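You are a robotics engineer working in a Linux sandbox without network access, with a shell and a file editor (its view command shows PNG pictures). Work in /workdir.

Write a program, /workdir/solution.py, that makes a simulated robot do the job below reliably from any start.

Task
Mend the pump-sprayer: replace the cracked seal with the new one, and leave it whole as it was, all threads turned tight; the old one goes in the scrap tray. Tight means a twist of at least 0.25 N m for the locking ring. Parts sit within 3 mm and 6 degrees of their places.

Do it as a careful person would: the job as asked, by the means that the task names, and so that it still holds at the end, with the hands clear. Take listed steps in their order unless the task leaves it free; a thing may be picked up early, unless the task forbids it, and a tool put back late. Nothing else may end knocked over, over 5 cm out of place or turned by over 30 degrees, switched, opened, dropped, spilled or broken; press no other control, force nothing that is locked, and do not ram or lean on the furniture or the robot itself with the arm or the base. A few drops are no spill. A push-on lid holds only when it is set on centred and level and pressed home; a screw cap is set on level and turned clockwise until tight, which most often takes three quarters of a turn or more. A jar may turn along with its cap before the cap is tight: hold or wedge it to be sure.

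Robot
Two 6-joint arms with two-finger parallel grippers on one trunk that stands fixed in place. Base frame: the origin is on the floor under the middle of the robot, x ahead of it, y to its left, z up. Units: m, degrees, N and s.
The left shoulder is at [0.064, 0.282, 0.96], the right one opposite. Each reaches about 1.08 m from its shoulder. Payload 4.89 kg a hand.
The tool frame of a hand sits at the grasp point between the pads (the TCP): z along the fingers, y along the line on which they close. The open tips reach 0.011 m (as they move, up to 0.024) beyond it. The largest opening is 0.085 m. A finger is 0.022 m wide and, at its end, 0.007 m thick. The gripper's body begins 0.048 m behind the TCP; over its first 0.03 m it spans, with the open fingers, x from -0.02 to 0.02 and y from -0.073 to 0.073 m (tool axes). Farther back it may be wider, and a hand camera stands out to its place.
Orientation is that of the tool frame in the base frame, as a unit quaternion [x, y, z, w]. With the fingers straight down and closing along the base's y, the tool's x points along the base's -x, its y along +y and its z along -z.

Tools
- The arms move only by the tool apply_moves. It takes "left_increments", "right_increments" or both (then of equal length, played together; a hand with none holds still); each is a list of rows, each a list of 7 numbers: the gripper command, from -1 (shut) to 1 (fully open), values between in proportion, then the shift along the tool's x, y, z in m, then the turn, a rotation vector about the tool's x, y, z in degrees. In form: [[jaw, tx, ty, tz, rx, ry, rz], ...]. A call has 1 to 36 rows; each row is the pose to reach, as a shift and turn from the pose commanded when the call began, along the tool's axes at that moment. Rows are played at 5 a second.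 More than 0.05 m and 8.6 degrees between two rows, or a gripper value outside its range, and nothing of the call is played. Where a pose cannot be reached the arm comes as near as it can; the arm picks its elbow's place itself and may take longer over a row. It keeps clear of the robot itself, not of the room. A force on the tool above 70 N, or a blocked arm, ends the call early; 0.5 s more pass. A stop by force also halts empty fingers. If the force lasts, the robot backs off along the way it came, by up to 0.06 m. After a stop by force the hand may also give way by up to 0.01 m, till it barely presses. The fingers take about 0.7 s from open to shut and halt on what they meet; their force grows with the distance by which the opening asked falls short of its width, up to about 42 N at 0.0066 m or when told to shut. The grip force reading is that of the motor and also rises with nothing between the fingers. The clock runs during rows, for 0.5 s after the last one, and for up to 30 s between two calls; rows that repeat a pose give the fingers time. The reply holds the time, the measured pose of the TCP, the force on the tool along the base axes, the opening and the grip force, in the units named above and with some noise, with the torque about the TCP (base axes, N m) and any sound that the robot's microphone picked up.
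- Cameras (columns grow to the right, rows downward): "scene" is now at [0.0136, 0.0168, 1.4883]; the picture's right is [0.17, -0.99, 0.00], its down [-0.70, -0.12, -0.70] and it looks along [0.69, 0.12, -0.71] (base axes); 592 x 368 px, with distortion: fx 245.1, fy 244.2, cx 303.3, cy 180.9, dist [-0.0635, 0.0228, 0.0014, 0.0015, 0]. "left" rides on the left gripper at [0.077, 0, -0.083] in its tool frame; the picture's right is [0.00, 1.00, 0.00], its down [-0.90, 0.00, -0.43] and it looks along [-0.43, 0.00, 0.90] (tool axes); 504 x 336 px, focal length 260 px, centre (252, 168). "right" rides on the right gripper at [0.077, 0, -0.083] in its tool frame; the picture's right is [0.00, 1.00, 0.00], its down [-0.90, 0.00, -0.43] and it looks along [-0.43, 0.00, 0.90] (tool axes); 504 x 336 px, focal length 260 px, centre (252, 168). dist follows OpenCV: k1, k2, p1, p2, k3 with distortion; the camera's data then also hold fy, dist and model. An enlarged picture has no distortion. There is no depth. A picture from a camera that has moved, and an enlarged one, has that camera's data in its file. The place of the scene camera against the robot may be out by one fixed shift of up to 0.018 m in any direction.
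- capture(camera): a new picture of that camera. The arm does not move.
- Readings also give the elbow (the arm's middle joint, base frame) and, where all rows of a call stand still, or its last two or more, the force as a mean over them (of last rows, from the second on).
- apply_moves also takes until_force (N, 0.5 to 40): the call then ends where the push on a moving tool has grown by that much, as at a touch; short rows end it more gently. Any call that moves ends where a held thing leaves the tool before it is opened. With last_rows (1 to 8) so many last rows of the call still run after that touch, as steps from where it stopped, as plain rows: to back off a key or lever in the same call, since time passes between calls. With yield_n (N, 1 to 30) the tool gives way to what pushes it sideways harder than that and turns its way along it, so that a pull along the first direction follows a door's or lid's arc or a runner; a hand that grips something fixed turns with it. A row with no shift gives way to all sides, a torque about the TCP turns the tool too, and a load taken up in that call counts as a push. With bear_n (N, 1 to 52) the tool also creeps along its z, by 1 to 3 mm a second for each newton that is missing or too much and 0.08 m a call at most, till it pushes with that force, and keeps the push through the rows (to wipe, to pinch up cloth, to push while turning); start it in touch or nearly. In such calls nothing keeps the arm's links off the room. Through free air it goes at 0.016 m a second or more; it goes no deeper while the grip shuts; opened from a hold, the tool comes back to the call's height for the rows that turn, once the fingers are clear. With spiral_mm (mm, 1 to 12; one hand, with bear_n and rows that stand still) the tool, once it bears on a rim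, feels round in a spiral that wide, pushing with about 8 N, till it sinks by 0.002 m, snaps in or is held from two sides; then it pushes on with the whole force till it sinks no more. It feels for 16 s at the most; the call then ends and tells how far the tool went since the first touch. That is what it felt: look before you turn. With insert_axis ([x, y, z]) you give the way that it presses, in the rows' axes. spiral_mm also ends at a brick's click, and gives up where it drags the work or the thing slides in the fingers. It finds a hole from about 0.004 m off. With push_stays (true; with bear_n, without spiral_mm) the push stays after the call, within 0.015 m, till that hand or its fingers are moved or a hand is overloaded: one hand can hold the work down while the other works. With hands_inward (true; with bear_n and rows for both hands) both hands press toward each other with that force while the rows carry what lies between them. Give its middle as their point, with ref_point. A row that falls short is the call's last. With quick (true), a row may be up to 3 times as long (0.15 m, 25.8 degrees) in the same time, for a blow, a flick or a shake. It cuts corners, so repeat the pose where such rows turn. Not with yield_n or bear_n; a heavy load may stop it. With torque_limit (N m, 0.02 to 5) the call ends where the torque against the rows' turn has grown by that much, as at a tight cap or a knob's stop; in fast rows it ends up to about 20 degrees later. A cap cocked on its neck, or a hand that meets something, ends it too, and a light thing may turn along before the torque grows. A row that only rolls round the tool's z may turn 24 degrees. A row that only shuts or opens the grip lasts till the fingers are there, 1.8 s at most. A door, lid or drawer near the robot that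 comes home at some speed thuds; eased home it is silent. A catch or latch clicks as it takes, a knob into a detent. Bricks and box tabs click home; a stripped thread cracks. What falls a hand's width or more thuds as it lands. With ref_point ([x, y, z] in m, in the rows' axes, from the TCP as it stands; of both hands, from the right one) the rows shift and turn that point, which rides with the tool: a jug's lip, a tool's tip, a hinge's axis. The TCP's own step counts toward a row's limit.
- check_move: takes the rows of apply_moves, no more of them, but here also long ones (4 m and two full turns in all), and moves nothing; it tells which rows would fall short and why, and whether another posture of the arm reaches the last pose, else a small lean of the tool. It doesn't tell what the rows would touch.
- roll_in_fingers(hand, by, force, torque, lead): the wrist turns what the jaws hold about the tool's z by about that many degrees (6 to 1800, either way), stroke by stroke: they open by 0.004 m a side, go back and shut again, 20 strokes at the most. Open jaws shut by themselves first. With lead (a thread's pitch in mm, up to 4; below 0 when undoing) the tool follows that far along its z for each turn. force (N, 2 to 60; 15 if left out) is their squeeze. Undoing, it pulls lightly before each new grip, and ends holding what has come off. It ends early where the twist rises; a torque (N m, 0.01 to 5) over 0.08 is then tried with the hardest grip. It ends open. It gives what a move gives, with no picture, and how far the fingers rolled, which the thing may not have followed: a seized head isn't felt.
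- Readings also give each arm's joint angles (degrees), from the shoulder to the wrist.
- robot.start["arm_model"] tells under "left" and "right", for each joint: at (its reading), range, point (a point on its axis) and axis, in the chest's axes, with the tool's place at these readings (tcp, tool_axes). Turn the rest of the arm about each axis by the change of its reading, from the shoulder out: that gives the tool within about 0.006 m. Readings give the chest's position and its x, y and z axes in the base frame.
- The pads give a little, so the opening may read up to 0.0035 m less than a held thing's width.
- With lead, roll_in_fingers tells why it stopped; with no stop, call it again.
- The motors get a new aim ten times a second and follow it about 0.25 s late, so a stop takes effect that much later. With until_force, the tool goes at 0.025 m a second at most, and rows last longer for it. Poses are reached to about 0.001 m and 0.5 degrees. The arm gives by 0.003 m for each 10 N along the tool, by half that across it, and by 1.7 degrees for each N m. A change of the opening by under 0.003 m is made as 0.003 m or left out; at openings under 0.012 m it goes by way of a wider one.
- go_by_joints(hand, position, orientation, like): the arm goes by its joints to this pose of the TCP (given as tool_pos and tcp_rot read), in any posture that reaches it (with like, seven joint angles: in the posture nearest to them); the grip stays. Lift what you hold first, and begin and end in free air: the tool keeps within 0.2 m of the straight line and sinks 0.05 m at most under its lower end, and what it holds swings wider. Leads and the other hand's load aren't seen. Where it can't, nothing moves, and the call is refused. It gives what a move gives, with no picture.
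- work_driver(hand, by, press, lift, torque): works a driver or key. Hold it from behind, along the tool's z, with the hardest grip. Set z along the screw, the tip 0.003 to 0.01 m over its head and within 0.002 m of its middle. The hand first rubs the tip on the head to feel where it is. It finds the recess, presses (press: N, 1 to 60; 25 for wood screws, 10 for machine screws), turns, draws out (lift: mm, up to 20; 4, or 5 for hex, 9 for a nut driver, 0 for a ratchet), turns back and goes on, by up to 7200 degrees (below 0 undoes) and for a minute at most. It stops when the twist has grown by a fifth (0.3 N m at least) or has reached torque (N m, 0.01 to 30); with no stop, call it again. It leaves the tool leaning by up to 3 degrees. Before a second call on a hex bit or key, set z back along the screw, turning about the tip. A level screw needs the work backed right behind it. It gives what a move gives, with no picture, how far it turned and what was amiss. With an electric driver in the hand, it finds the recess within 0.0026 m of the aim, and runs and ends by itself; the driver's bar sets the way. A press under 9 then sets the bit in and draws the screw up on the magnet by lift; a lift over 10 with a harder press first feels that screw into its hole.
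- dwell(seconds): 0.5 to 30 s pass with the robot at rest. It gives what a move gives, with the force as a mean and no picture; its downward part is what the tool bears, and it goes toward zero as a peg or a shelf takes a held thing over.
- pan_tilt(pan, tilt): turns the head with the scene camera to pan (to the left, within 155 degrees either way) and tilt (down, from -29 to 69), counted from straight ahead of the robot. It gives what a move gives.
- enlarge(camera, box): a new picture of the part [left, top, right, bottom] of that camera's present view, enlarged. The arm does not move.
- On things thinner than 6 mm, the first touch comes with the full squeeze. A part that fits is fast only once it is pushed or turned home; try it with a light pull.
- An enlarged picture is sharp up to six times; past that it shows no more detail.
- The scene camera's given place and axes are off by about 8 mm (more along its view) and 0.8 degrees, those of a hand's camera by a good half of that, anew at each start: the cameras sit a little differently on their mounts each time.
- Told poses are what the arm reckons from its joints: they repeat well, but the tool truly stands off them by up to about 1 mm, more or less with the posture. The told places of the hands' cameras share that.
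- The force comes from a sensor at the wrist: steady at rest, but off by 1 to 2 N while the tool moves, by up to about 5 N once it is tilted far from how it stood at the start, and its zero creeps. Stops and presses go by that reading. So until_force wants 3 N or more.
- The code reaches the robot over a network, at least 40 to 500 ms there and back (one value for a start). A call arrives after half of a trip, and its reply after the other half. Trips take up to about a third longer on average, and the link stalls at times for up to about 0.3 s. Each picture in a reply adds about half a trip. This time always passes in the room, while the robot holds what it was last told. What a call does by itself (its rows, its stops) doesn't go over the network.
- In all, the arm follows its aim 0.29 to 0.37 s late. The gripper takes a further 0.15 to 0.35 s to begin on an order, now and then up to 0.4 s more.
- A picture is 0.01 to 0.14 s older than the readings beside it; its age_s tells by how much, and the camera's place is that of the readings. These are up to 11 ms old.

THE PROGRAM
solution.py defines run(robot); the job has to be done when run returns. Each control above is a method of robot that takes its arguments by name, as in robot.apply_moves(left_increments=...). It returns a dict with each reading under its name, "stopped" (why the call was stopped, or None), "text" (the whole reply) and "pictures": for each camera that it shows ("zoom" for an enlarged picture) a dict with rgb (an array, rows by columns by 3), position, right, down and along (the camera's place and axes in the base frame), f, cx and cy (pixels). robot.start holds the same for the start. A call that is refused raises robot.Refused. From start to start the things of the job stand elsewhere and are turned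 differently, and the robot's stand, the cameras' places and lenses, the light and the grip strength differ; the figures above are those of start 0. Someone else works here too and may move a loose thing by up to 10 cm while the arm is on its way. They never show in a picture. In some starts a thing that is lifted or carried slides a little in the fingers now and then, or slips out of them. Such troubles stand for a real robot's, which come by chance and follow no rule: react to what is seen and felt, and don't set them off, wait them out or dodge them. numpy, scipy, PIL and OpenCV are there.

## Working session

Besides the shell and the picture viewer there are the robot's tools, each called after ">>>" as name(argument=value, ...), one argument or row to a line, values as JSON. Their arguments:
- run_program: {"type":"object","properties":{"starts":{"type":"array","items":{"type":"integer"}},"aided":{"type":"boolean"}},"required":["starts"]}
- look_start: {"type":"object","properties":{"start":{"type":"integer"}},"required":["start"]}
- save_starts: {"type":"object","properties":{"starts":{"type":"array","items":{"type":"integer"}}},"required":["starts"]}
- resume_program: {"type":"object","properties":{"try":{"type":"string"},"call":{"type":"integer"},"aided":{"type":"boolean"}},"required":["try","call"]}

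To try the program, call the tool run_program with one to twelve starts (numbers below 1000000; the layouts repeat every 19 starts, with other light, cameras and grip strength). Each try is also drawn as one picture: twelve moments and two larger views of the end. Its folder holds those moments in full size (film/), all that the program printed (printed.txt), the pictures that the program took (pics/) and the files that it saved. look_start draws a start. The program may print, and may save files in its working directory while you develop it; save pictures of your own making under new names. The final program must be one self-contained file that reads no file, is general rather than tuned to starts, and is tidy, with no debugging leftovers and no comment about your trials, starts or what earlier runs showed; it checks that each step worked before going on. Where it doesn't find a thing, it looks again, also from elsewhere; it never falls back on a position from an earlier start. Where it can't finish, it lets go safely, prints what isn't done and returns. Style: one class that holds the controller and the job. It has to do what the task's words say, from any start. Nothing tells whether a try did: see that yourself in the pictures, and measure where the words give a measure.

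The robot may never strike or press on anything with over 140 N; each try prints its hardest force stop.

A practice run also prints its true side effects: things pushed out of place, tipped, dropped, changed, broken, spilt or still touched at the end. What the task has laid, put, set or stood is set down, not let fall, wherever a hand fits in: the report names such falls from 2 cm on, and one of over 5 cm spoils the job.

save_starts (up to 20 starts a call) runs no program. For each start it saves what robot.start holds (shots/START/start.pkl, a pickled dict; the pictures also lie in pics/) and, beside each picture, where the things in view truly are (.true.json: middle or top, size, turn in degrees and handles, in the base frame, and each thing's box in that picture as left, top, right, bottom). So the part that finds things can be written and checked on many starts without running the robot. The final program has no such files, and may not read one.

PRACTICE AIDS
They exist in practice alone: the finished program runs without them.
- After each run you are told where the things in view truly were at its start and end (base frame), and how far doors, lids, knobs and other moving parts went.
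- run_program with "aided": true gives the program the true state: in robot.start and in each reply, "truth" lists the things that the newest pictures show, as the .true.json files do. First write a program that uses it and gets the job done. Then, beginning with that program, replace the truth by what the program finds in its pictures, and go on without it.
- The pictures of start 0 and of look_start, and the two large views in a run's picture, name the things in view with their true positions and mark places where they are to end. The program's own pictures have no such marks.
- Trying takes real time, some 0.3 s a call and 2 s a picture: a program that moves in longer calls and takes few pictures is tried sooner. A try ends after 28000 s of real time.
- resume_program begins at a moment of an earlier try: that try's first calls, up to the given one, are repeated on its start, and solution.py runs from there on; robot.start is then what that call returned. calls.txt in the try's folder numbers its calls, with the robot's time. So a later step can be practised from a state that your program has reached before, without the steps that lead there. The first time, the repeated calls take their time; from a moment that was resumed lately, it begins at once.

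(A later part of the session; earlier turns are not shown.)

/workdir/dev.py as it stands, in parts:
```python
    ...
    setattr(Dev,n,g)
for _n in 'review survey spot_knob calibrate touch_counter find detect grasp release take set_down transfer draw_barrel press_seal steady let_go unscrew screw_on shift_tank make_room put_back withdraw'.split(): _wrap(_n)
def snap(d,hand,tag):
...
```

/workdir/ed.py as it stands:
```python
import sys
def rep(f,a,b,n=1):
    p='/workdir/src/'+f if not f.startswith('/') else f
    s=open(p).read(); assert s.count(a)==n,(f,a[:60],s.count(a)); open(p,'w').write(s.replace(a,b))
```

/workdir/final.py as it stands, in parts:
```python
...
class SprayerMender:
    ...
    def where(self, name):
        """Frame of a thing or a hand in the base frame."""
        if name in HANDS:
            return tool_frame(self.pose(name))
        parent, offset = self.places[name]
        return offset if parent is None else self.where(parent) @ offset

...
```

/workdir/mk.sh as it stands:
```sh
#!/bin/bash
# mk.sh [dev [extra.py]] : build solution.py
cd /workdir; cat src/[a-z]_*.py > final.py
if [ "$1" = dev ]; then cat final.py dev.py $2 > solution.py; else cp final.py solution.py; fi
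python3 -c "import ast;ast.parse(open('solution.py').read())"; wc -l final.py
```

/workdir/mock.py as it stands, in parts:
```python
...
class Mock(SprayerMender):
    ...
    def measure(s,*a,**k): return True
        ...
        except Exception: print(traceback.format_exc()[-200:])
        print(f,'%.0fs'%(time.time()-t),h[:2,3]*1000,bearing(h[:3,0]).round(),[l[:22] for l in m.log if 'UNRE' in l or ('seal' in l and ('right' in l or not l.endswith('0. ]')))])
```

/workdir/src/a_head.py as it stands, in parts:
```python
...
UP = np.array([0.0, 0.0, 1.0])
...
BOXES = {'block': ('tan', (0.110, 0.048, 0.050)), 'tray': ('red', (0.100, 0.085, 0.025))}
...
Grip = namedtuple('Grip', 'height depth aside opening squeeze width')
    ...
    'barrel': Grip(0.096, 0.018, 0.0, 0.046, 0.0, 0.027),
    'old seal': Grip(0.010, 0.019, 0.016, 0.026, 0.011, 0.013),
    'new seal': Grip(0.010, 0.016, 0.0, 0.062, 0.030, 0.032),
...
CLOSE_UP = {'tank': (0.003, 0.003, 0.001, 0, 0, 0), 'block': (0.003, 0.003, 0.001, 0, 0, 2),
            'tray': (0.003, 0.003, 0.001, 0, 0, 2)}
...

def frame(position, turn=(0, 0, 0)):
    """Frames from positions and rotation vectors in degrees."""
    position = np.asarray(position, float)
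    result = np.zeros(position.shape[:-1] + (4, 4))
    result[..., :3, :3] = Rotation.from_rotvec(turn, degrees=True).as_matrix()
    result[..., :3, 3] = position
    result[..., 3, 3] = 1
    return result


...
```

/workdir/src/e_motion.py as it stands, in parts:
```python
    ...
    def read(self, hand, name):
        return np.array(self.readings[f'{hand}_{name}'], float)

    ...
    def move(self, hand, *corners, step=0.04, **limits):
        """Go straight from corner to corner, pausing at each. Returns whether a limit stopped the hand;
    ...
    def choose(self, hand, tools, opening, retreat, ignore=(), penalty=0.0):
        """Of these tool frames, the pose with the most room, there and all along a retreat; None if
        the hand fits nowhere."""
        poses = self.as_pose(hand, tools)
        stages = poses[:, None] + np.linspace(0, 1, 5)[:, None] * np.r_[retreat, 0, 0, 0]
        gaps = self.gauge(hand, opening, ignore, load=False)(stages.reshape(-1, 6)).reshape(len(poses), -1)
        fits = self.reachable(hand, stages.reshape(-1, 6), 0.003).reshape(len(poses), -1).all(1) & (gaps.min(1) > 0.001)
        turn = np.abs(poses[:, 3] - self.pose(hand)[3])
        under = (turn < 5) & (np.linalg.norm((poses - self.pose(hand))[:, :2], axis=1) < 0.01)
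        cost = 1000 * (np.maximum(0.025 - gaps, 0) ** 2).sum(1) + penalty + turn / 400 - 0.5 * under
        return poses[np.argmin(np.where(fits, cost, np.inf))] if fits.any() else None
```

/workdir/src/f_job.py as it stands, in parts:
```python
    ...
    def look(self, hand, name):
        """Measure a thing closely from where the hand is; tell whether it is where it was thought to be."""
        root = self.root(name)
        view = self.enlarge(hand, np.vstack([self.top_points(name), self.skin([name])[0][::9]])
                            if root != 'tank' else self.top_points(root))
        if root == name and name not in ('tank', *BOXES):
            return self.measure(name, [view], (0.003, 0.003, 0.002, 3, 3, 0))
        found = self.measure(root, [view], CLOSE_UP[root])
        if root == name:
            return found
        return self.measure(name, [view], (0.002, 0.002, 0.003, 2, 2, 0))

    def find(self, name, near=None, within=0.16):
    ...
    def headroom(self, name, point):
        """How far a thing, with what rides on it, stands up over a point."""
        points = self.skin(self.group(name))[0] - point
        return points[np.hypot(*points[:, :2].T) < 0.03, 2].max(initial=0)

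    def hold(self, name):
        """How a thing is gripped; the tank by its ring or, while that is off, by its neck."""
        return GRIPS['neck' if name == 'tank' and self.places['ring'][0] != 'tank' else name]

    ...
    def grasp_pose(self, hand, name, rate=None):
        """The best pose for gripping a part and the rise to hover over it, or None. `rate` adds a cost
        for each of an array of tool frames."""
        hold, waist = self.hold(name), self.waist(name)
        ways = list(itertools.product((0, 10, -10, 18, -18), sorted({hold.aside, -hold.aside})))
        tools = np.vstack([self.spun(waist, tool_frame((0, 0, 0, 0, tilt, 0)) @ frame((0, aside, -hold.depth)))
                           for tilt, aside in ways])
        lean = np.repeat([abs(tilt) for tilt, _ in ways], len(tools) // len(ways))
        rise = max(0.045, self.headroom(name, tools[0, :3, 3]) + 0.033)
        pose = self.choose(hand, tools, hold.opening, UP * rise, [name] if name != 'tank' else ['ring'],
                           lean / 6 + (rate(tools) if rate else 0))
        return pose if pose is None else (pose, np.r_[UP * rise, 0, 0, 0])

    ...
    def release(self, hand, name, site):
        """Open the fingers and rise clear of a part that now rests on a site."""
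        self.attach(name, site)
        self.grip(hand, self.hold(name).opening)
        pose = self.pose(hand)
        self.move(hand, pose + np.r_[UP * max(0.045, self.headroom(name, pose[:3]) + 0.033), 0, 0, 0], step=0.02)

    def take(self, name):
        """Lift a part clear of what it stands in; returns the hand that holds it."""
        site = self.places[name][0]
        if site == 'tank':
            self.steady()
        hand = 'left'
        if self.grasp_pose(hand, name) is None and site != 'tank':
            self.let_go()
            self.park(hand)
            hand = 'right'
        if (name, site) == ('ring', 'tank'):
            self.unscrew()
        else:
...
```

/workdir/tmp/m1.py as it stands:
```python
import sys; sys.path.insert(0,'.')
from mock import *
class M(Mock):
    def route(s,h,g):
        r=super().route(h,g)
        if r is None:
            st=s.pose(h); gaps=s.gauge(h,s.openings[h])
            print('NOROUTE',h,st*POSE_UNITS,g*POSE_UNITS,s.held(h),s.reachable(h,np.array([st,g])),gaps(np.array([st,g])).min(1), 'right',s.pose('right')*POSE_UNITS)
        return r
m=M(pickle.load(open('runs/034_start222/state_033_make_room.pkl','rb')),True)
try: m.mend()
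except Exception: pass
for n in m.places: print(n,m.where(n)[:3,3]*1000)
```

```bash
cd /workdir && cat > tmp/p.py <<'E'
from ed import rep
rep('a_head.py',"Grip(0.010, 0.019, 0.016, 0.026, 0.011, 0.013)","Grip(0.010, 0.0185, 0.016, 0.026, 0.0105, 0.013)")
rep('e_motion.py','''        turn = np.abs(poses[:, 3] - self.pose(hand)[3])
        under = (turn < 5) & (np.linalg.norm((poses - self.pose(hand))[:, :2], axis=1) < 0.01)
        cost = 1000 * (np.maximum(0.025 - gaps, 0) ** 2).sum(1) + penalty + turn / 400 - 0.5 * under
''','''        change = poses - self.pose(hand)
        turn, shift = np.abs(change[:, 3]), np.linalg.norm(change[:, :2], axis=1)
        effort = turn / 400 + np.minimum(turn / 30 + 15 * shift, 0.9)
        cost = 1000 * (np.maximum(0.025 - gaps, 0) ** 2).sum(1) + penalty + effort
''')
f='f_job.py'
rep(f,'''        if root == name and name not in ('tank', *BOXES):
            return self.measure(name, [view], (0.003, 0.003, 0.002, 3, 3, 0))
        found = self.measure(root, [view], CLOSE_UP[root])
        if root == name:
            return found
        return self.measure(name, [view], (0.002, 0.002, 0.003, 2, 2, 0))
''','''        if root in CLOSE_UP:
            found = self.measure(root, [view], CLOSE_UP[root])
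            if root == name:
                return found
        play = 0.002 if root in ('tank', 'block') else 0.004
        return self.measure(name, [view], (play, play, 0.003, 2, 2, 0))
''')
rep(f,'''        pose = self.pose(hand)
        self.move(hand, pose + np.r_[UP * max(0.045, self.headroom(name, pose[:3]) + 0.033), 0, 0, 0], step=0.02)
''','''        pose = self.pose(hand)
        if self.hold(name).aside:
            self.strip(hand, name)
        self.move(hand, pose + upward(self.hover(name, pose[:3])), step=0.02)

    def strip(self, hand, name):
        """A seal may stay wedged on the finger in its bore: push that finger down through it, and
        see that the seal stays behind."""
        pose = self.pose(hand)
        for force in (15, 20, 25):
            self.move(hand, pose - upward(0.009), step=0.002, until_force=force)
            self.move(hand, pose + upward(0.016), step=0.004)
            if self.look(hand, name) and self.where(name)[2, 3] < pose[2] - 0.021:
                return
''')
rep(f,'''    def hold(self, name):''','''    def hover(self, name, grip):
        """How far a hand has to rise from its grip on a part to be clear of it."""
        return max(0.045, self.headroom(name, grip) + 0.033)

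    def hold(self, name):''')
rep(f,"rise = max(0.045, self.headroom(name, tools[0, :3, 3]) + 0.033)","rise = self.hover(name, tools[0, :3, 3])")
rep('a_head.py','''def frame(position''','''def upward(height):
    """The change of a hand's pose that raises it."""
    return np.array([0, 0, height, 0, 0, 0])


def frame(position''')
import re
s=open('src/'+f).read()
s=re.sub(r"np\.r_\[UP \* ([\w.]+), 0, 0, 0\]",r"upward(\1)",s)
open('src/'+f,'w').write(s)
rep('/workdir/dev.py',"grasp release take","grasp release strip take")
E
PYTHONPATH=. python3 tmp/p.py && ./mk.sh dev && grep -n "0, 0, 0\]" src/f_job.py | cut -c1-150; python3 mock.py runs/034_start222/state_033_make_room.pkl runs/034_start221/state_033_make_room.pkl runs/037_start232/state_033_make_room.pkl 2>&1| cut -c1-130; python3 tmp/m1.py 2>&1 | grep NOROUTE | cut -c1-250
```

```text
1524 final.py
174:            if gaps[index] > 0.05 and self.reachable(hand, np.r_[spots[index, :2], self.counter + 0.2, 180, 0, 0]):
231:                self.move(hand, pose + np.r_[aside[:2], 0, 0, 0, 0])
283:        return not self.move(hand, self.pose(hand) + np.r_[shift, 0, 0, 0], step=0.004, until_force=15)
325:        return seat, pose, np.r_[rise, 0, 0, 0]
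354:            peek = planned + rise - np.r_[heading(planned[3]) * 0.025, 0, 0, 0]
Trying again: there is no clear way for the left hand.
/final.py", line 454, in excusing
    tip, half = self.fingertip(view['opening']), view['opening'] / 2
                               ~~~~^^^^^^^^^^^
TypeError: 'NoneType' object is not subscriptable

runs/034_start222/state_033_make_room.pkl 5s [ 815.2 -141.2] -28.0 []
The sprayer has its new seal and is whole again; the old seal is in the tray.
runs/034_start221/state_033_make_room.pkl 5s [775.9 -58.9] -98.0 []
The sprayer has its new seal and is whole again; the old seal is in the tray.
runs/037_start232/state_033_make_room.pkl 4s [728.4 -26.9] -23.0 []
NOROUTE left [ 565.   -85.  1159.9  166.9    0.     0. ] [ 565.   -85.  1149.9  316.9    0.     0. ] [] [ True False] [0. 0.] right [ 360. -420. 1300.  180.    0.    0.]
```

```bash
cd /workdir && cat > tmp/p.py <<'E'
from ed import rep
rep('e_motion.py','''        cost = 1000 * (np.maximum(0.025 - gaps, 0) ** 2).sum(1) + penalty + effort
        return poses[np.argmin(np.where(fits, cost, np.inf))] if fits.any() else None
''','''        cost = np.where(fits, 1000 * (np.maximum(0.025 - gaps, 0) ** 2).sum(1) + penalty + effort, np.inf)
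        return poses[np.argmin(cost)] if np.isfinite(cost.min()) else None
''')
E
PYTHONPATH=. python3 tmp/p.py && ./mk.sh dev && sed -i "s/\[l\[:22\] for l in m.log if 'UNRE' in l or/[l.split()[1]+l[l.find('['):][:16] for l in m.log if 'UNRE' in l or l.startswith(('release left tank','release right tank')) or/" mock.py && ls runs/03[47]*/state_0*_make_room.pkl | head -18 | xargs -n 9 -P 2 timeout 550 python3 mock.py 2>&1 | grep -v "^The sprayer has" | sed 's/state_0.._make_room.pkl//' | cut -c1-150 | head -40
```

```text
1524 final.py
runs/037_start229/ 4s [678.1 -57.9] -69.0 ['right[ 640.   -10.  1', 'left[ 675.4  -58.2 1']
runs/037_start230/ 6s [655.1   5. ] 0.0 ['right[ 670.    50.  1', 'left[ 655.1    5.  1']
runs/037_start232/ 4s [728.4 -26.9] -23.0 ['right[ 697.2   94.7 1', 'left[ 725.8  -27.9 1']
runs/037_start236/ 3s [598.9  29.7] -43.0 ['right[ 610.    80.  1', 'left[ 598.9   29.7 1']
runs/037_start237/ 5s [ 688.7 -176.4] -31.0 ['right[ 640.     5.  1', 'left[ 683.9 -175.  1']
runs/037_start238/ 4s [685.4  36. ] -41.0 ['right[ 670.    35.  1', 'left[ 685.4   36.  1']
runs/037_start239/ 5s [512.2 128.4] -47.0 ['left[ 595.   140.  1', 'left[ 512.2  128.4 1']
runs/037_start240/ 5s [776.6 -58.3] -95.0 ['left[ 696.8   98.8 1', 'left[ 771.6  -57.9 1']
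runs/037_start243/ 7s [687.   23.2] 10.0 ['left[ 655.    65.  1', 'left[ 687.    23.2 1']
runs/034_start193/ 4s [619.5 -54.6] 15.0 ['left[ 550.   -10.  1', 'left[ 619.5  -54.6 1']
runs/034_start204/ 5s [575.7 -10.4] -98.0 []
runs/034_start205/ 4s [687.   23.5] 10.0 ['left[ 655.    65.  1', 'left[ 687.    23.5 1']
runs/034_start209/ 4s [624.8  57.9] -60.0 ['right[ 670.    65.  1', 'left[ 624.8   57.9 1']
runs/034_start221/ 5s [775.9 -58.9] -98.0 ['left[ 697.    98.9 1', 'left[ 771.   -58.2 1']
Stopped: the sprayer could not be moved. Not done: sprayer back to its place.
runs/034_start222/ 108s [ 815.2 -141.2] -28.0 ['right[ 562.3  -84.4 1', 'left[ 755.2  -98.9 1', 'left[ 755.2  -98.9 1', 'left[ 755.2  -98.9 1', 'left[
runs/034_start224/ 4s [687.1  23.4] 10.0 ['left[ 655.    65.  1', 'left[ 687.1   23.4 1']
runs/034_start227/ 4s [668.4 -14.4] -79.0 ['right[ 640.   -10.  1', 'left[ 668.4  -14.4 1']
runs/037_start228/ 6s [625.4  58.2] -60.0 ['right[ 670.    65.  1', 'left[ 625.4   58.2 1']
```

```bash
cd /workdir && wc -l src/*.py && cat src/a_head.py src/e_motion.py
```

```text
  175 src/a_head.py
   85 src/b_model.py
  177 src/c_vision.py
  221 src/d_survey.py
  185 src/e_motion.py
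  681 src/f_job.py
 1524 total
"""Mend a pump-sprayer: swap its cracked seal for the new one and put it together again.

The right hand moves the sprayer to where both arms can work and steadies it by its handle, the
left hand takes it apart and puts it together. Every thing is found by its colour in the hand
cameras and measured by fitting its edges just before it is touched.

A frame is a 4 x 4 matrix. A hand's pose is (x, y, z, azimuth, tilt, roll): the fingers point down
with the camera's side toward the azimuth, then lean about the closing line and across it.
"""
import itertools
from collections import namedtuple

import cv2
import numpy as np
from scipy import ndimage
from scipy.optimize import least_squares
from scipy.spatial import cKDTree
from scipy.spatial.transform import Rotation

UP = np.array([0.0, 0.0, 1.0])
HANDS = ('left', 'right')
OTHER = {'left': 'right', 'right': 'left'}
POSE_UNITS = np.array([1000, 1000, 1000, 1, 1, 1])   # turns a pose into mm and degrees

# Least and greatest hue, saturation and value, after white balance.
COLOURS = {
    'yellow': ((40, 0.5, 0.12), (70, 1, 9)),
    'green': ((105, 0.35, 0.06), (165, 1, 9)),
    'blue': ((200, 0.48, 0.08), (240, 1, 9)),
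    'red': ((-12, 0.45, 0.10), (13, 1, 9)),
    'orange': ((12, 0.65, 0.25), (34, 1, 9)),
    'tan': ((21, 0.31, 0.13), (39, 0.9, 9)),
    'white': ((-60, 0, 0.22), (300, 0.26, 9)),
    'grey': ((-60, 0, 0.07), (300, 0.2, 0.9)),
}

# Half sections of the turned parts: colour and (radius, height) corners in mm, anticlockwise.
SEAL = [(14.5, 0), (16.5, 0), (17.5, 2), (17.5, 6), (22.5, 6), (22.5, 14), (14.5, 14)]
SECTIONS = {
    'tank': [('white', [(0, 0), (52, 0), (55, 4), (55, 101), (53, 109), (48, 117), (38, 126),
                        (23.5, 132), (23.5, 150), (18, 150), (18, 130), (0, 130)])],
    'old seal': [('tan', SEAL)],
    'new seal': [('blue', SEAL)],
    'barrel': [('grey', [(0, 0), (11, 0), (13.4, 8), (13.4, 84), (21.5, 84), (21.5, 88), (13.4, 88),
                         (13.4, 104), (10, 104), (10, 30), (0, 30)])],
    'ring': [('green', [(24.5, 0), (28.5, 0), (28.5, 26), (27.7, 30), (14.5, 30), (14.5, 26),
                        (24.5, 26)])],
    'plunger': [('yellow', [(0, 0), (6.5, 0), (9.6, 5), (9.6, 10), (0, 10)]),
                ('white', [(0, 10), (5, 10), (5, 54), (0, 54)]),
                ('yellow', [(0, 54), (6.5, 54), (9.6, 59), (9.6, 68), (13.3, 68), (13.3, 72), (11, 80),
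                            (17, 81), (21, 84), (21, 94), (17.5, 98), (0, 98)])],
}
# The tank's handle, nozzle and trigger: colour, radius and the (x, height) of both ends in mm.
TUBES = [('green', 9, (104, 32), (104, 92)), ('green', 9, (60, 104), (94, 104)),
         ('green', 9, (60, 20), (94, 20)), ('green', 6, (-58, 109), (-86, 118)),
         ('yellow', 7, (-92, 120), (-106, 125)), ('orange', 5, (69, 117), (84, 117))]
BOXES = {'block': ('tan', (0.110, 0.048, 0.050)), 'tray': ('red', (0.100, 0.085, 0.025))}
# The block's holes: place along its length and radius.
HOLES = {'plunger': (-0.028, 0.01125), 'barrel': (0.028, 0.015)}
# Height of each part's lower end over the tank's foot when the sprayer is whole.
SEATS = {'old seal': 0.144, 'new seal': 0.144, 'barrel': 0.074, 'ring': 0.136, 'plunger': 0.110}
# The places that are made for each part.
SITES = {'old seal': ('tank', 'tray'), 'new seal': ('tank',), 'barrel': ('tank', 'block'), 'ring': ('tank',),
         'plunger': ('tank', 'block')}
# Where a part is gripped: height on it, how far beyond the TCP that lies, how far the TCP is from its
# axis, the openings to come with and to squeeze with, and its width then. The old seal stands too little
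# out of the neck for a safe grip across it, so it is taken by its wall.
Grip = namedtuple('Grip', 'height depth aside opening squeeze width')
GRIPS = {
    'plunger': Grip(0.089, 0.007, 0.0, 0.062, 0.0, 0.042),
    'ring': Grip(0.015, 0.009, 0.0, 0.076, 0.0, 0.056),
    'barrel': Grip(0.096, 0.018, 0.0, 0.046, 0.0, 0.027),
    'old seal': Grip(0.010, 0.0185, 0.016, 0.026, 0.0105, 0.013),
    'new seal': Grip(0.010, 0.016, 0.0, 0.062, 0.030, 0.032),
    'tank': Grip(0.155, 0.016, 0.0, 0.078, 0.0, 0.056),
    'neck': Grip(0.143, 0.014, 0.0, 0.070, 0.0, 0.047),
}
HANDLE_GRIP = (0.104, 0.0, 0.078, 0.0, 55.0, 0.0)   # hand pose in the tank's frame
# How far off a thing may be when it is measured closely: three shifts in m, three turns in degrees.
CLOSE_UP = {'tank': (0.003, 0.003, 0.001, 0, 0, 0), 'block': (0.003, 0.003, 0.001, 0, 0, 2),
            'tray': (0.003, 0.003, 0.001, 0, 0, 2)}
KNOB = 0.202          # height of the plunger's knob on the whole sprayer, m
PITCH = 0.004         # of the ring's thread, m a turn
THREAD = 0.008        # its length, m
TIGHT = 0.45          # twist that the ring is tightened to, N m
CARRY = 0.022         # how high the sprayer is carried, m

ARM_BASES = {'left': np.array([0.06, 0.42, 0.96]), 'right': np.array([0.06, -0.42, 0.96])}
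REACH = 0.80          # from an arm's base to its first wrist joint, m
CELL = 0.0025         # of the map of the counter, m
EDGE_STEP = 0.2       # in the search across an edge, mm


def heading(azimuth):
    """Level unit vector toward an azimuth in degrees."""
    return np.array([np.cos(np.radians(azimuth)), np.sin(np.radians(azimuth)), 0.0])


def bearing(vector):
    """Azimuth of a vector in degrees."""
    return np.degrees(np.arctan2(vector[..., 1], vector[..., 0]))


def wrap(angle):
    return (angle + 180) % 360 - 180


def upward(height):
    """The change of a hand's pose that raises it."""
    return np.array([0, 0, height, 0, 0, 0])


def frame(position, turn=(0, 0, 0)):
    """Frames from positions and rotation vectors in degrees."""
    position = np.asarray(position, float)
    result = np.zeros(position.shape[:-1] + (4, 4))
    result[..., :3, :3] = Rotation.from_rotvec(turn, degrees=True).as_matrix()
    result[..., :3, 3] = position
    result[..., 3, 3] = 1
    return result


def tool_frame(pose):
    """Frames of the tool at hand poses."""
    pose = np.asarray(pose, float)
    result = frame(pose[..., :3])
    turns = Rotation.from_euler('ZYX', pose[..., 3:].reshape(-1, 3) + (0, 0, 180), degrees=True)
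    result[..., :3, :3] = turns.as_matrix().reshape(pose.shape[:-1] + (3, 3))
    return result


def levelled(where):
    """A frame set upright, if it leans by no more than a measurement may be out."""
    return frame(where[:3, 3], UP * bearing(where[:3, 0])) if where[2, 2] > np.cos(np.radians(2.5)) else where


def apply(frames, points):
    """Carry points out of one frame, or out of each of several."""
    return points @ np.swapaxes(frames[..., :3, :3], -1, -2) + frames[..., None, :3, 3]


def circle(radius, height, count):
    angle = (np.arange(count) + 0.5) * 2 * np.pi / count
    return np.column_stack([radius * np.cos(angle), radius * np.sin(angle), np.full(count, height)])


def line(start, end, spacing):
    count = int(np.linalg.norm(np.subtract(end, start)) / spacing) + 2
    return np.linspace(start, end, count)


class SprayerMender:
    """Drives the robot, keeps a model of what is on the counter, and does the job."""

    def __init__(self, robot):
        self.robot = robot
        self.readings = robot.start
        self.openings = {hand: self.read(hand, 'gripper_width') for hand in HANDS}
        self.mounts = {hand: np.eye(4) for hand in HANDS}     # true camera in the told camera's frame
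        pictures = robot.start['pictures'].items()
        self.gains = {camera: self.white_balance(picture) for camera, picture in pictures}
        self.lenses = {camera: {'f': picture['f'], 'centre': (picture['cx'], picture['cy']),
                                'size': np.array(picture['rgb'].shape[1::-1])} for camera, picture in pictures}
        self.brackets = {}                                    # told camera in the tool's frame
        self.shapes = {name: self.turned_shape(name) for name in SECTIONS}
        self.shapes.update({name: self.box_shape(name) for name in BOXES})
        self.places = {}                                      # thing: (what it rides on, frame on that)
        self.steadying = False                                # whether the right hand holds the handle
        self.stand = np.eye(4)                                # where the tank was put to be worked on
        self.counter = 0.0                                    # height of the counter
        x, y = np.meshgrid(np.arange(0.1, 1.2, CELL), np.arange(-0.7, 0.7, CELL), indexing='ij')
        self.cells = np.dstack([x, y, np.zeros_like(x)])
        self.room = np.zeros_like(x)                          # distance of each cell from the counter's end
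        self.fixtures = np.zeros((0, 3))                      # points on whatever stands beyond it

    # ------------------------------------------------------------------ the arms

    def read(self, hand, name):
        return np.array(self.readings[f'{hand}_{name}'], float)

    def pose(self, hand):
        """A hand's measured pose."""
        tool = frame(self.read(hand, 'tool_pos'))
        tool[:3, :3] = Rotation.from_quat(self.read(hand, 'tcp_rot')).as_matrix()
        return self.as_pose(hand, tool)

    def held(self, hand):
        """The things that a hand carries."""
        return self.group(hand)[1:]

    def gripping(self, hand):
        """Whether the fingers bear on something."""
        return self.read(hand, 'gripper_width') > 0.008 and self.read(hand, 'finger_force') > 0.7

    @staticmethod
    def fingertip(opening):
        """How far the fingertips reach beyond the TCP."""
        return np.interp(opening, (0, 0.03, 0.04, 0.057, 0.07, 0.085), (0.024, 0.023, 0.0218, 0.0197, 0.0165, 0.011))

    @staticmethod
    def wrist(hand, tools):
        """For tool frames: the three wrist joints, the azimuth at the middle of the last joint's
        range, and that joint's angle."""
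        base, offset = ARM_BASES[hand], -0.134 if hand == 'left' else 0.134
        fingers = tools[..., :3, 2]
        third = tools[..., :3, 3] - 0.242 * fingers
        spread = np.maximum(np.linalg.norm((third - base)[..., :2], axis=-1), 0.15)
        plane = np.radians(bearing(third - base)) - np.arcsin(offset / spread)
        normal = np.stack([-np.sin(plane), np.cos(plane), np.zeros_like(plane)], -1)
        link = np.cross(fingers, normal)
        link /= np.linalg.norm(link, axis=-1, keepdims=True)
        second = third - 0.0997 * link
        twist = np.degrees(np.arctan2((tools[..., :3, 1] * link).sum(-1), -(tools[..., :3, 0] * link).sum(-1)))
        return np.stack([second - offset * normal, second, third], -2), np.degrees(plane) + 180, twist

    def as_pose(self, hand, tools):
        """Hand poses of tool frames, with the azimuth in the range that the wrist can turn through."""
        azimuth, tilt, roll = np.moveaxis(Rotation.from_matrix(tools[..., :3, :3]).as_euler('ZYX', degrees=True), -1, 0)
        middle = self.wrist(hand, tools)[1]
        return np.concatenate([tools[..., :3, 3], np.stack([middle + wrap(azimuth - middle), tilt, wrap(roll - 180)], -1)], -1)

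    def reachable(self, hand, poses, spare=0.0):
        """Which poses an arm can reach, with some length and a matching turn of the wrist to spare."""
        joints, middle, twist = self.wrist(hand, tool_frame(poses))
        reach = np.linalg.norm(joints[..., 0, :] - ARM_BASES[hand], axis=-1)
        wound = np.maximum(np.abs(poses[..., 3] - middle), np.abs(twist))
        return (reach < REACH - spare) & (reach > 0.28) & (joints[..., 2, 0] > 0.2) & (wound < 165 - 200 * spare)

    def balls(self, hand, poses, opening):
        """Centres and radii of balls that fill a hand and its wrist at these poses."""
        tip, half = self.fingertip(opening), opening / 2
        finger = [(x, half + 0.005, tip - back, 0.006) for x in (-0.006, 0.006) for back in (0.006, 0.017)]
        finger += [(0, half + 0.009, tip - 0.031, 0.012), (0, half + 0.015, tip - 0.047, 0.016),
                   (0, 0.6 * half + 0.029, -0.055, 0.019), (0, 0.04, -0.085, 0.025)]
        body = [(0, 0, -0.09, 0.042), (0, 0, -0.13, 0.042), (0, 0, -0.17, 0.045), (0, 0, -0.21, 0.05),
                (0.085, 0, -0.093, 0.034), (0.055, 0, -0.125, 0.028)]
        balls = np.vstack([finger, np.multiply(finger, (1, -1, 1, 1)), body])
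        tools = tool_frame(poses)
        centres = np.concatenate([apply(tools, balls[:, :3]), self.wrist(hand, tools)[0]], -2)
        return centres, np.r_[balls[:, 3], 0.06, 0.06, 0.06]

    def gauge(self, hand, opening, ignore=(), load=True):
        """A function that tells, for poses of a hand, how far each of its balls stays from the counter,
        the things and the other hand. With `load`, what the hand carries counts as part of it."""
        things = [name for name in self.places if name not in self.held(hand) and name not in ignore]
        cloud = cKDTree(np.vstack([self.skin(things)[0], self.fixtures, -UP]))
        other = OTHER[hand]
        other_centres, other_radii = self.balls(other, self.pose(other), self.read(other, 'gripper_width'))
        cargo = apply(np.linalg.inv(self.where(hand)), self.skin(self.held(hand) if load else [])[0])
        cargo = cargo[::len(cargo) // 150 + 1]

        def gaps(poses):
            centres, radii = self.balls(hand, poses, opening)
            centres = np.concatenate([centres, apply(tool_frame(poses), cargo)], -2)
            apart = np.linalg.norm(centres[..., None, :] - other_centres, axis=-1) - other_radii - 0.015
            nearest = np.minimum(cloud.query(centres, distance_upper_bound=0.12)[0], apart.min(-1))
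            return np.minimum(nearest, centres[..., 2] - self.counter) - np.r_[radii, np.zeros(len(cargo))]
        return gaps

    @staticmethod
    def legs(corners, step, turn):
        """Poses along straight legs, at most `step` m and `turn` degrees apart; one list for each leg."""
        counts = [max(np.linalg.norm((b - a)[:3]) / step, np.linalg.norm((b - a)[3:]) / turn)
                  for a, b in zip(corners, corners[1:])]
        return [np.linspace(a, b, int(count) + 2)[1:] for a, b, count in zip(corners, corners[1:], counts)]

    def send(self, hand, shifts, **limits):
        """Play frames, given from the hand's present one, as rows; return why it stopped, if it did."""
        turns = Rotation.from_matrix(shifts[:, :3, :3]).as_rotvec(degrees=True)
        jaw = np.full(len(shifts), np.clip(self.openings[hand] / 0.0425 - 1, -1, 1))
        rows = np.column_stack([jaw, shifts[:, :3, 3], turns]).tolist()
        self.readings = self.robot.apply_moves(**{f'{hand}_increments': rows}, **limits)
        return self.readings['stopped']

    def move(self, hand, *corners, step=0.04, **limits):
        """Go straight from corner to corner, pausing at each. Returns whether a limit stopped the hand;
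        any other stop, or falling short, is an error."""
        start = self.pose(hand)
        legs = self.legs([start, *corners], step, 7.5)
        poses = np.vstack([start] + [np.vstack([leg, leg[-1:], leg[-1:]]) for leg in legs])
        while len(poses) > 1:
            tools = tool_frame(poses[:37])
            stopped = self.send(hand, np.linalg.inv(tools[0]) @ tools[1:], **limits)
            if not stopped:
                poses = poses[36:]
            elif limits and 'asked' in stopped:
                return True
            elif 'left the tool' in stopped and self.held(hand) and self.gripping(hand):
                reached = np.abs((poses[:37] - self.pose(hand)) * POSE_UNITS).sum(1).argmin()
                poses = np.vstack([self.pose(hand), poses[reached:]])
            else:
                raise RuntimeError(f'the {hand} hand was stopped: {stopped}')
        if np.linalg.norm((self.pose(hand) - corners[-1])[:3]) > 0.006:
            raise RuntimeError(f'the {hand} hand fell short of its aim')
        return False

    def grip(self, hand, opening):
        """Move the fingers; return the opening that they come to."""
        self.openings[hand] = opening
        self.send(hand, frame(np.zeros((4, 3))))
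        return self.read(hand, 'gripper_width')

    def route(self, hand, goal):
        """Corners of a clear way to a pose, over the things where it can be; None if there is none."""
        start = self.pose(hand)
        gaps = self.gauge(hand, max(self.openings[hand], self.read(hand, 'gripper_width')))
        needed = np.minimum(0.012, gaps(np.array([start, goal])).min(0) - 0.002)
        low = max(start[2], goal[2])
        heights = [max(low, self.counter + 0.25), low, low + 0.05, low + 0.1]
        ways = [[]] if np.linalg.norm((goal - start)[:2]) < 0.03 else []
        ways += [[np.r_[end[:2], height, end[3:]] for end in (start, goal)] for height in heights]
        random = np.random.default_rng(0)
        for size in np.linspace(0.03, 0.2, 150):
            middle = (start + goal) / 2 + random.normal(size=6) * (size, size, 0, 40, 0, 0)
            middle[2] = low + random.uniform(0, 0.12)
            ways.append([np.r_[start[:2], start[2] + random.uniform(0, 1) * (middle[2] - start[2]), start[3:]], middle,
                         np.r_[goal[:2], goal[2] + random.uniform(0, 1) * (middle[2] - goal[2]), goal[3:]]])
        for way in ways:
            poses = np.vstack(self.legs([start, *way, goal], 0.012, 7))
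            if self.reachable(hand, poses[1:], -0.004).all() and (gaps(poses) >= needed).all():
                return way + [goal]
        return None

    def travel(self, hand, goal):
        """Take a hand to a pose by a clear way, feeling its way where it comes down among the things."""
        corners = self.route(hand, goal)
        if corners is None:
            raise RuntimeError(f'there is no clear way for the {hand} hand')
        way = [after for before, after in zip([self.pose(hand)] + corners, corners)
               if np.abs((after - before) * POSE_UNITS).max() > 2][:-1]
        above = ([self.pose(hand)] + way)[-1]
        lowest = self.skin(self.held(hand))[0][:, 2].min(initial=self.pose(hand)[2] - 0.024)
        if above[2] < goal[2] + 0.01 or lowest + goal[2] - self.pose(hand)[2] > self.counter + 0.21:
            self.move(hand, *way, goal)
            return
        if way:
            self.move(hand, *way)
        if self.move(hand, goal, until_force=10):
            self.move(hand, above)
            raise RuntimeError(f'something is in the way of the {hand} hand')

    def park(self, hand):
        """Take a hand out of the way, high over its own side."""
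        goal = np.array([0.36, ARM_BASES[hand][1], 1.3, 180, 0, 0])
        if np.abs((self.pose(hand) - goal) * POSE_UNITS).max() > 3:
            self.travel(hand, goal)

    def choose(self, hand, tools, opening, retreat, ignore=(), penalty=0.0):
        """Of these tool frames, the pose with the most room, there and all along a retreat; None if
        the hand fits nowhere."""
        poses = self.as_pose(hand, tools)
        stages = poses[:, None] + np.linspace(0, 1, 5)[:, None] * np.r_[retreat, 0, 0, 0]
        gaps = self.gauge(hand, opening, ignore, load=False)(stages.reshape(-1, 6)).reshape(len(poses), -1)
        fits = self.reachable(hand, stages.reshape(-1, 6), 0.003).reshape(len(poses), -1).all(1) & (gaps.min(1) > 0.001)
        change = poses - self.pose(hand)
        turn, shift = np.abs(change[:, 3]), np.linalg.norm(change[:, :2], axis=1)
        effort = turn / 400 + np.minimum(turn / 30 + 15 * shift, 0.9)
        cost = np.where(fits, 1000 * (np.maximum(0.025 - gaps, 0) ** 2).sum(1) + penalty + effort, np.inf)
        return poses[np.argmin(cost)] if np.isfinite(cost.min()) else None
```

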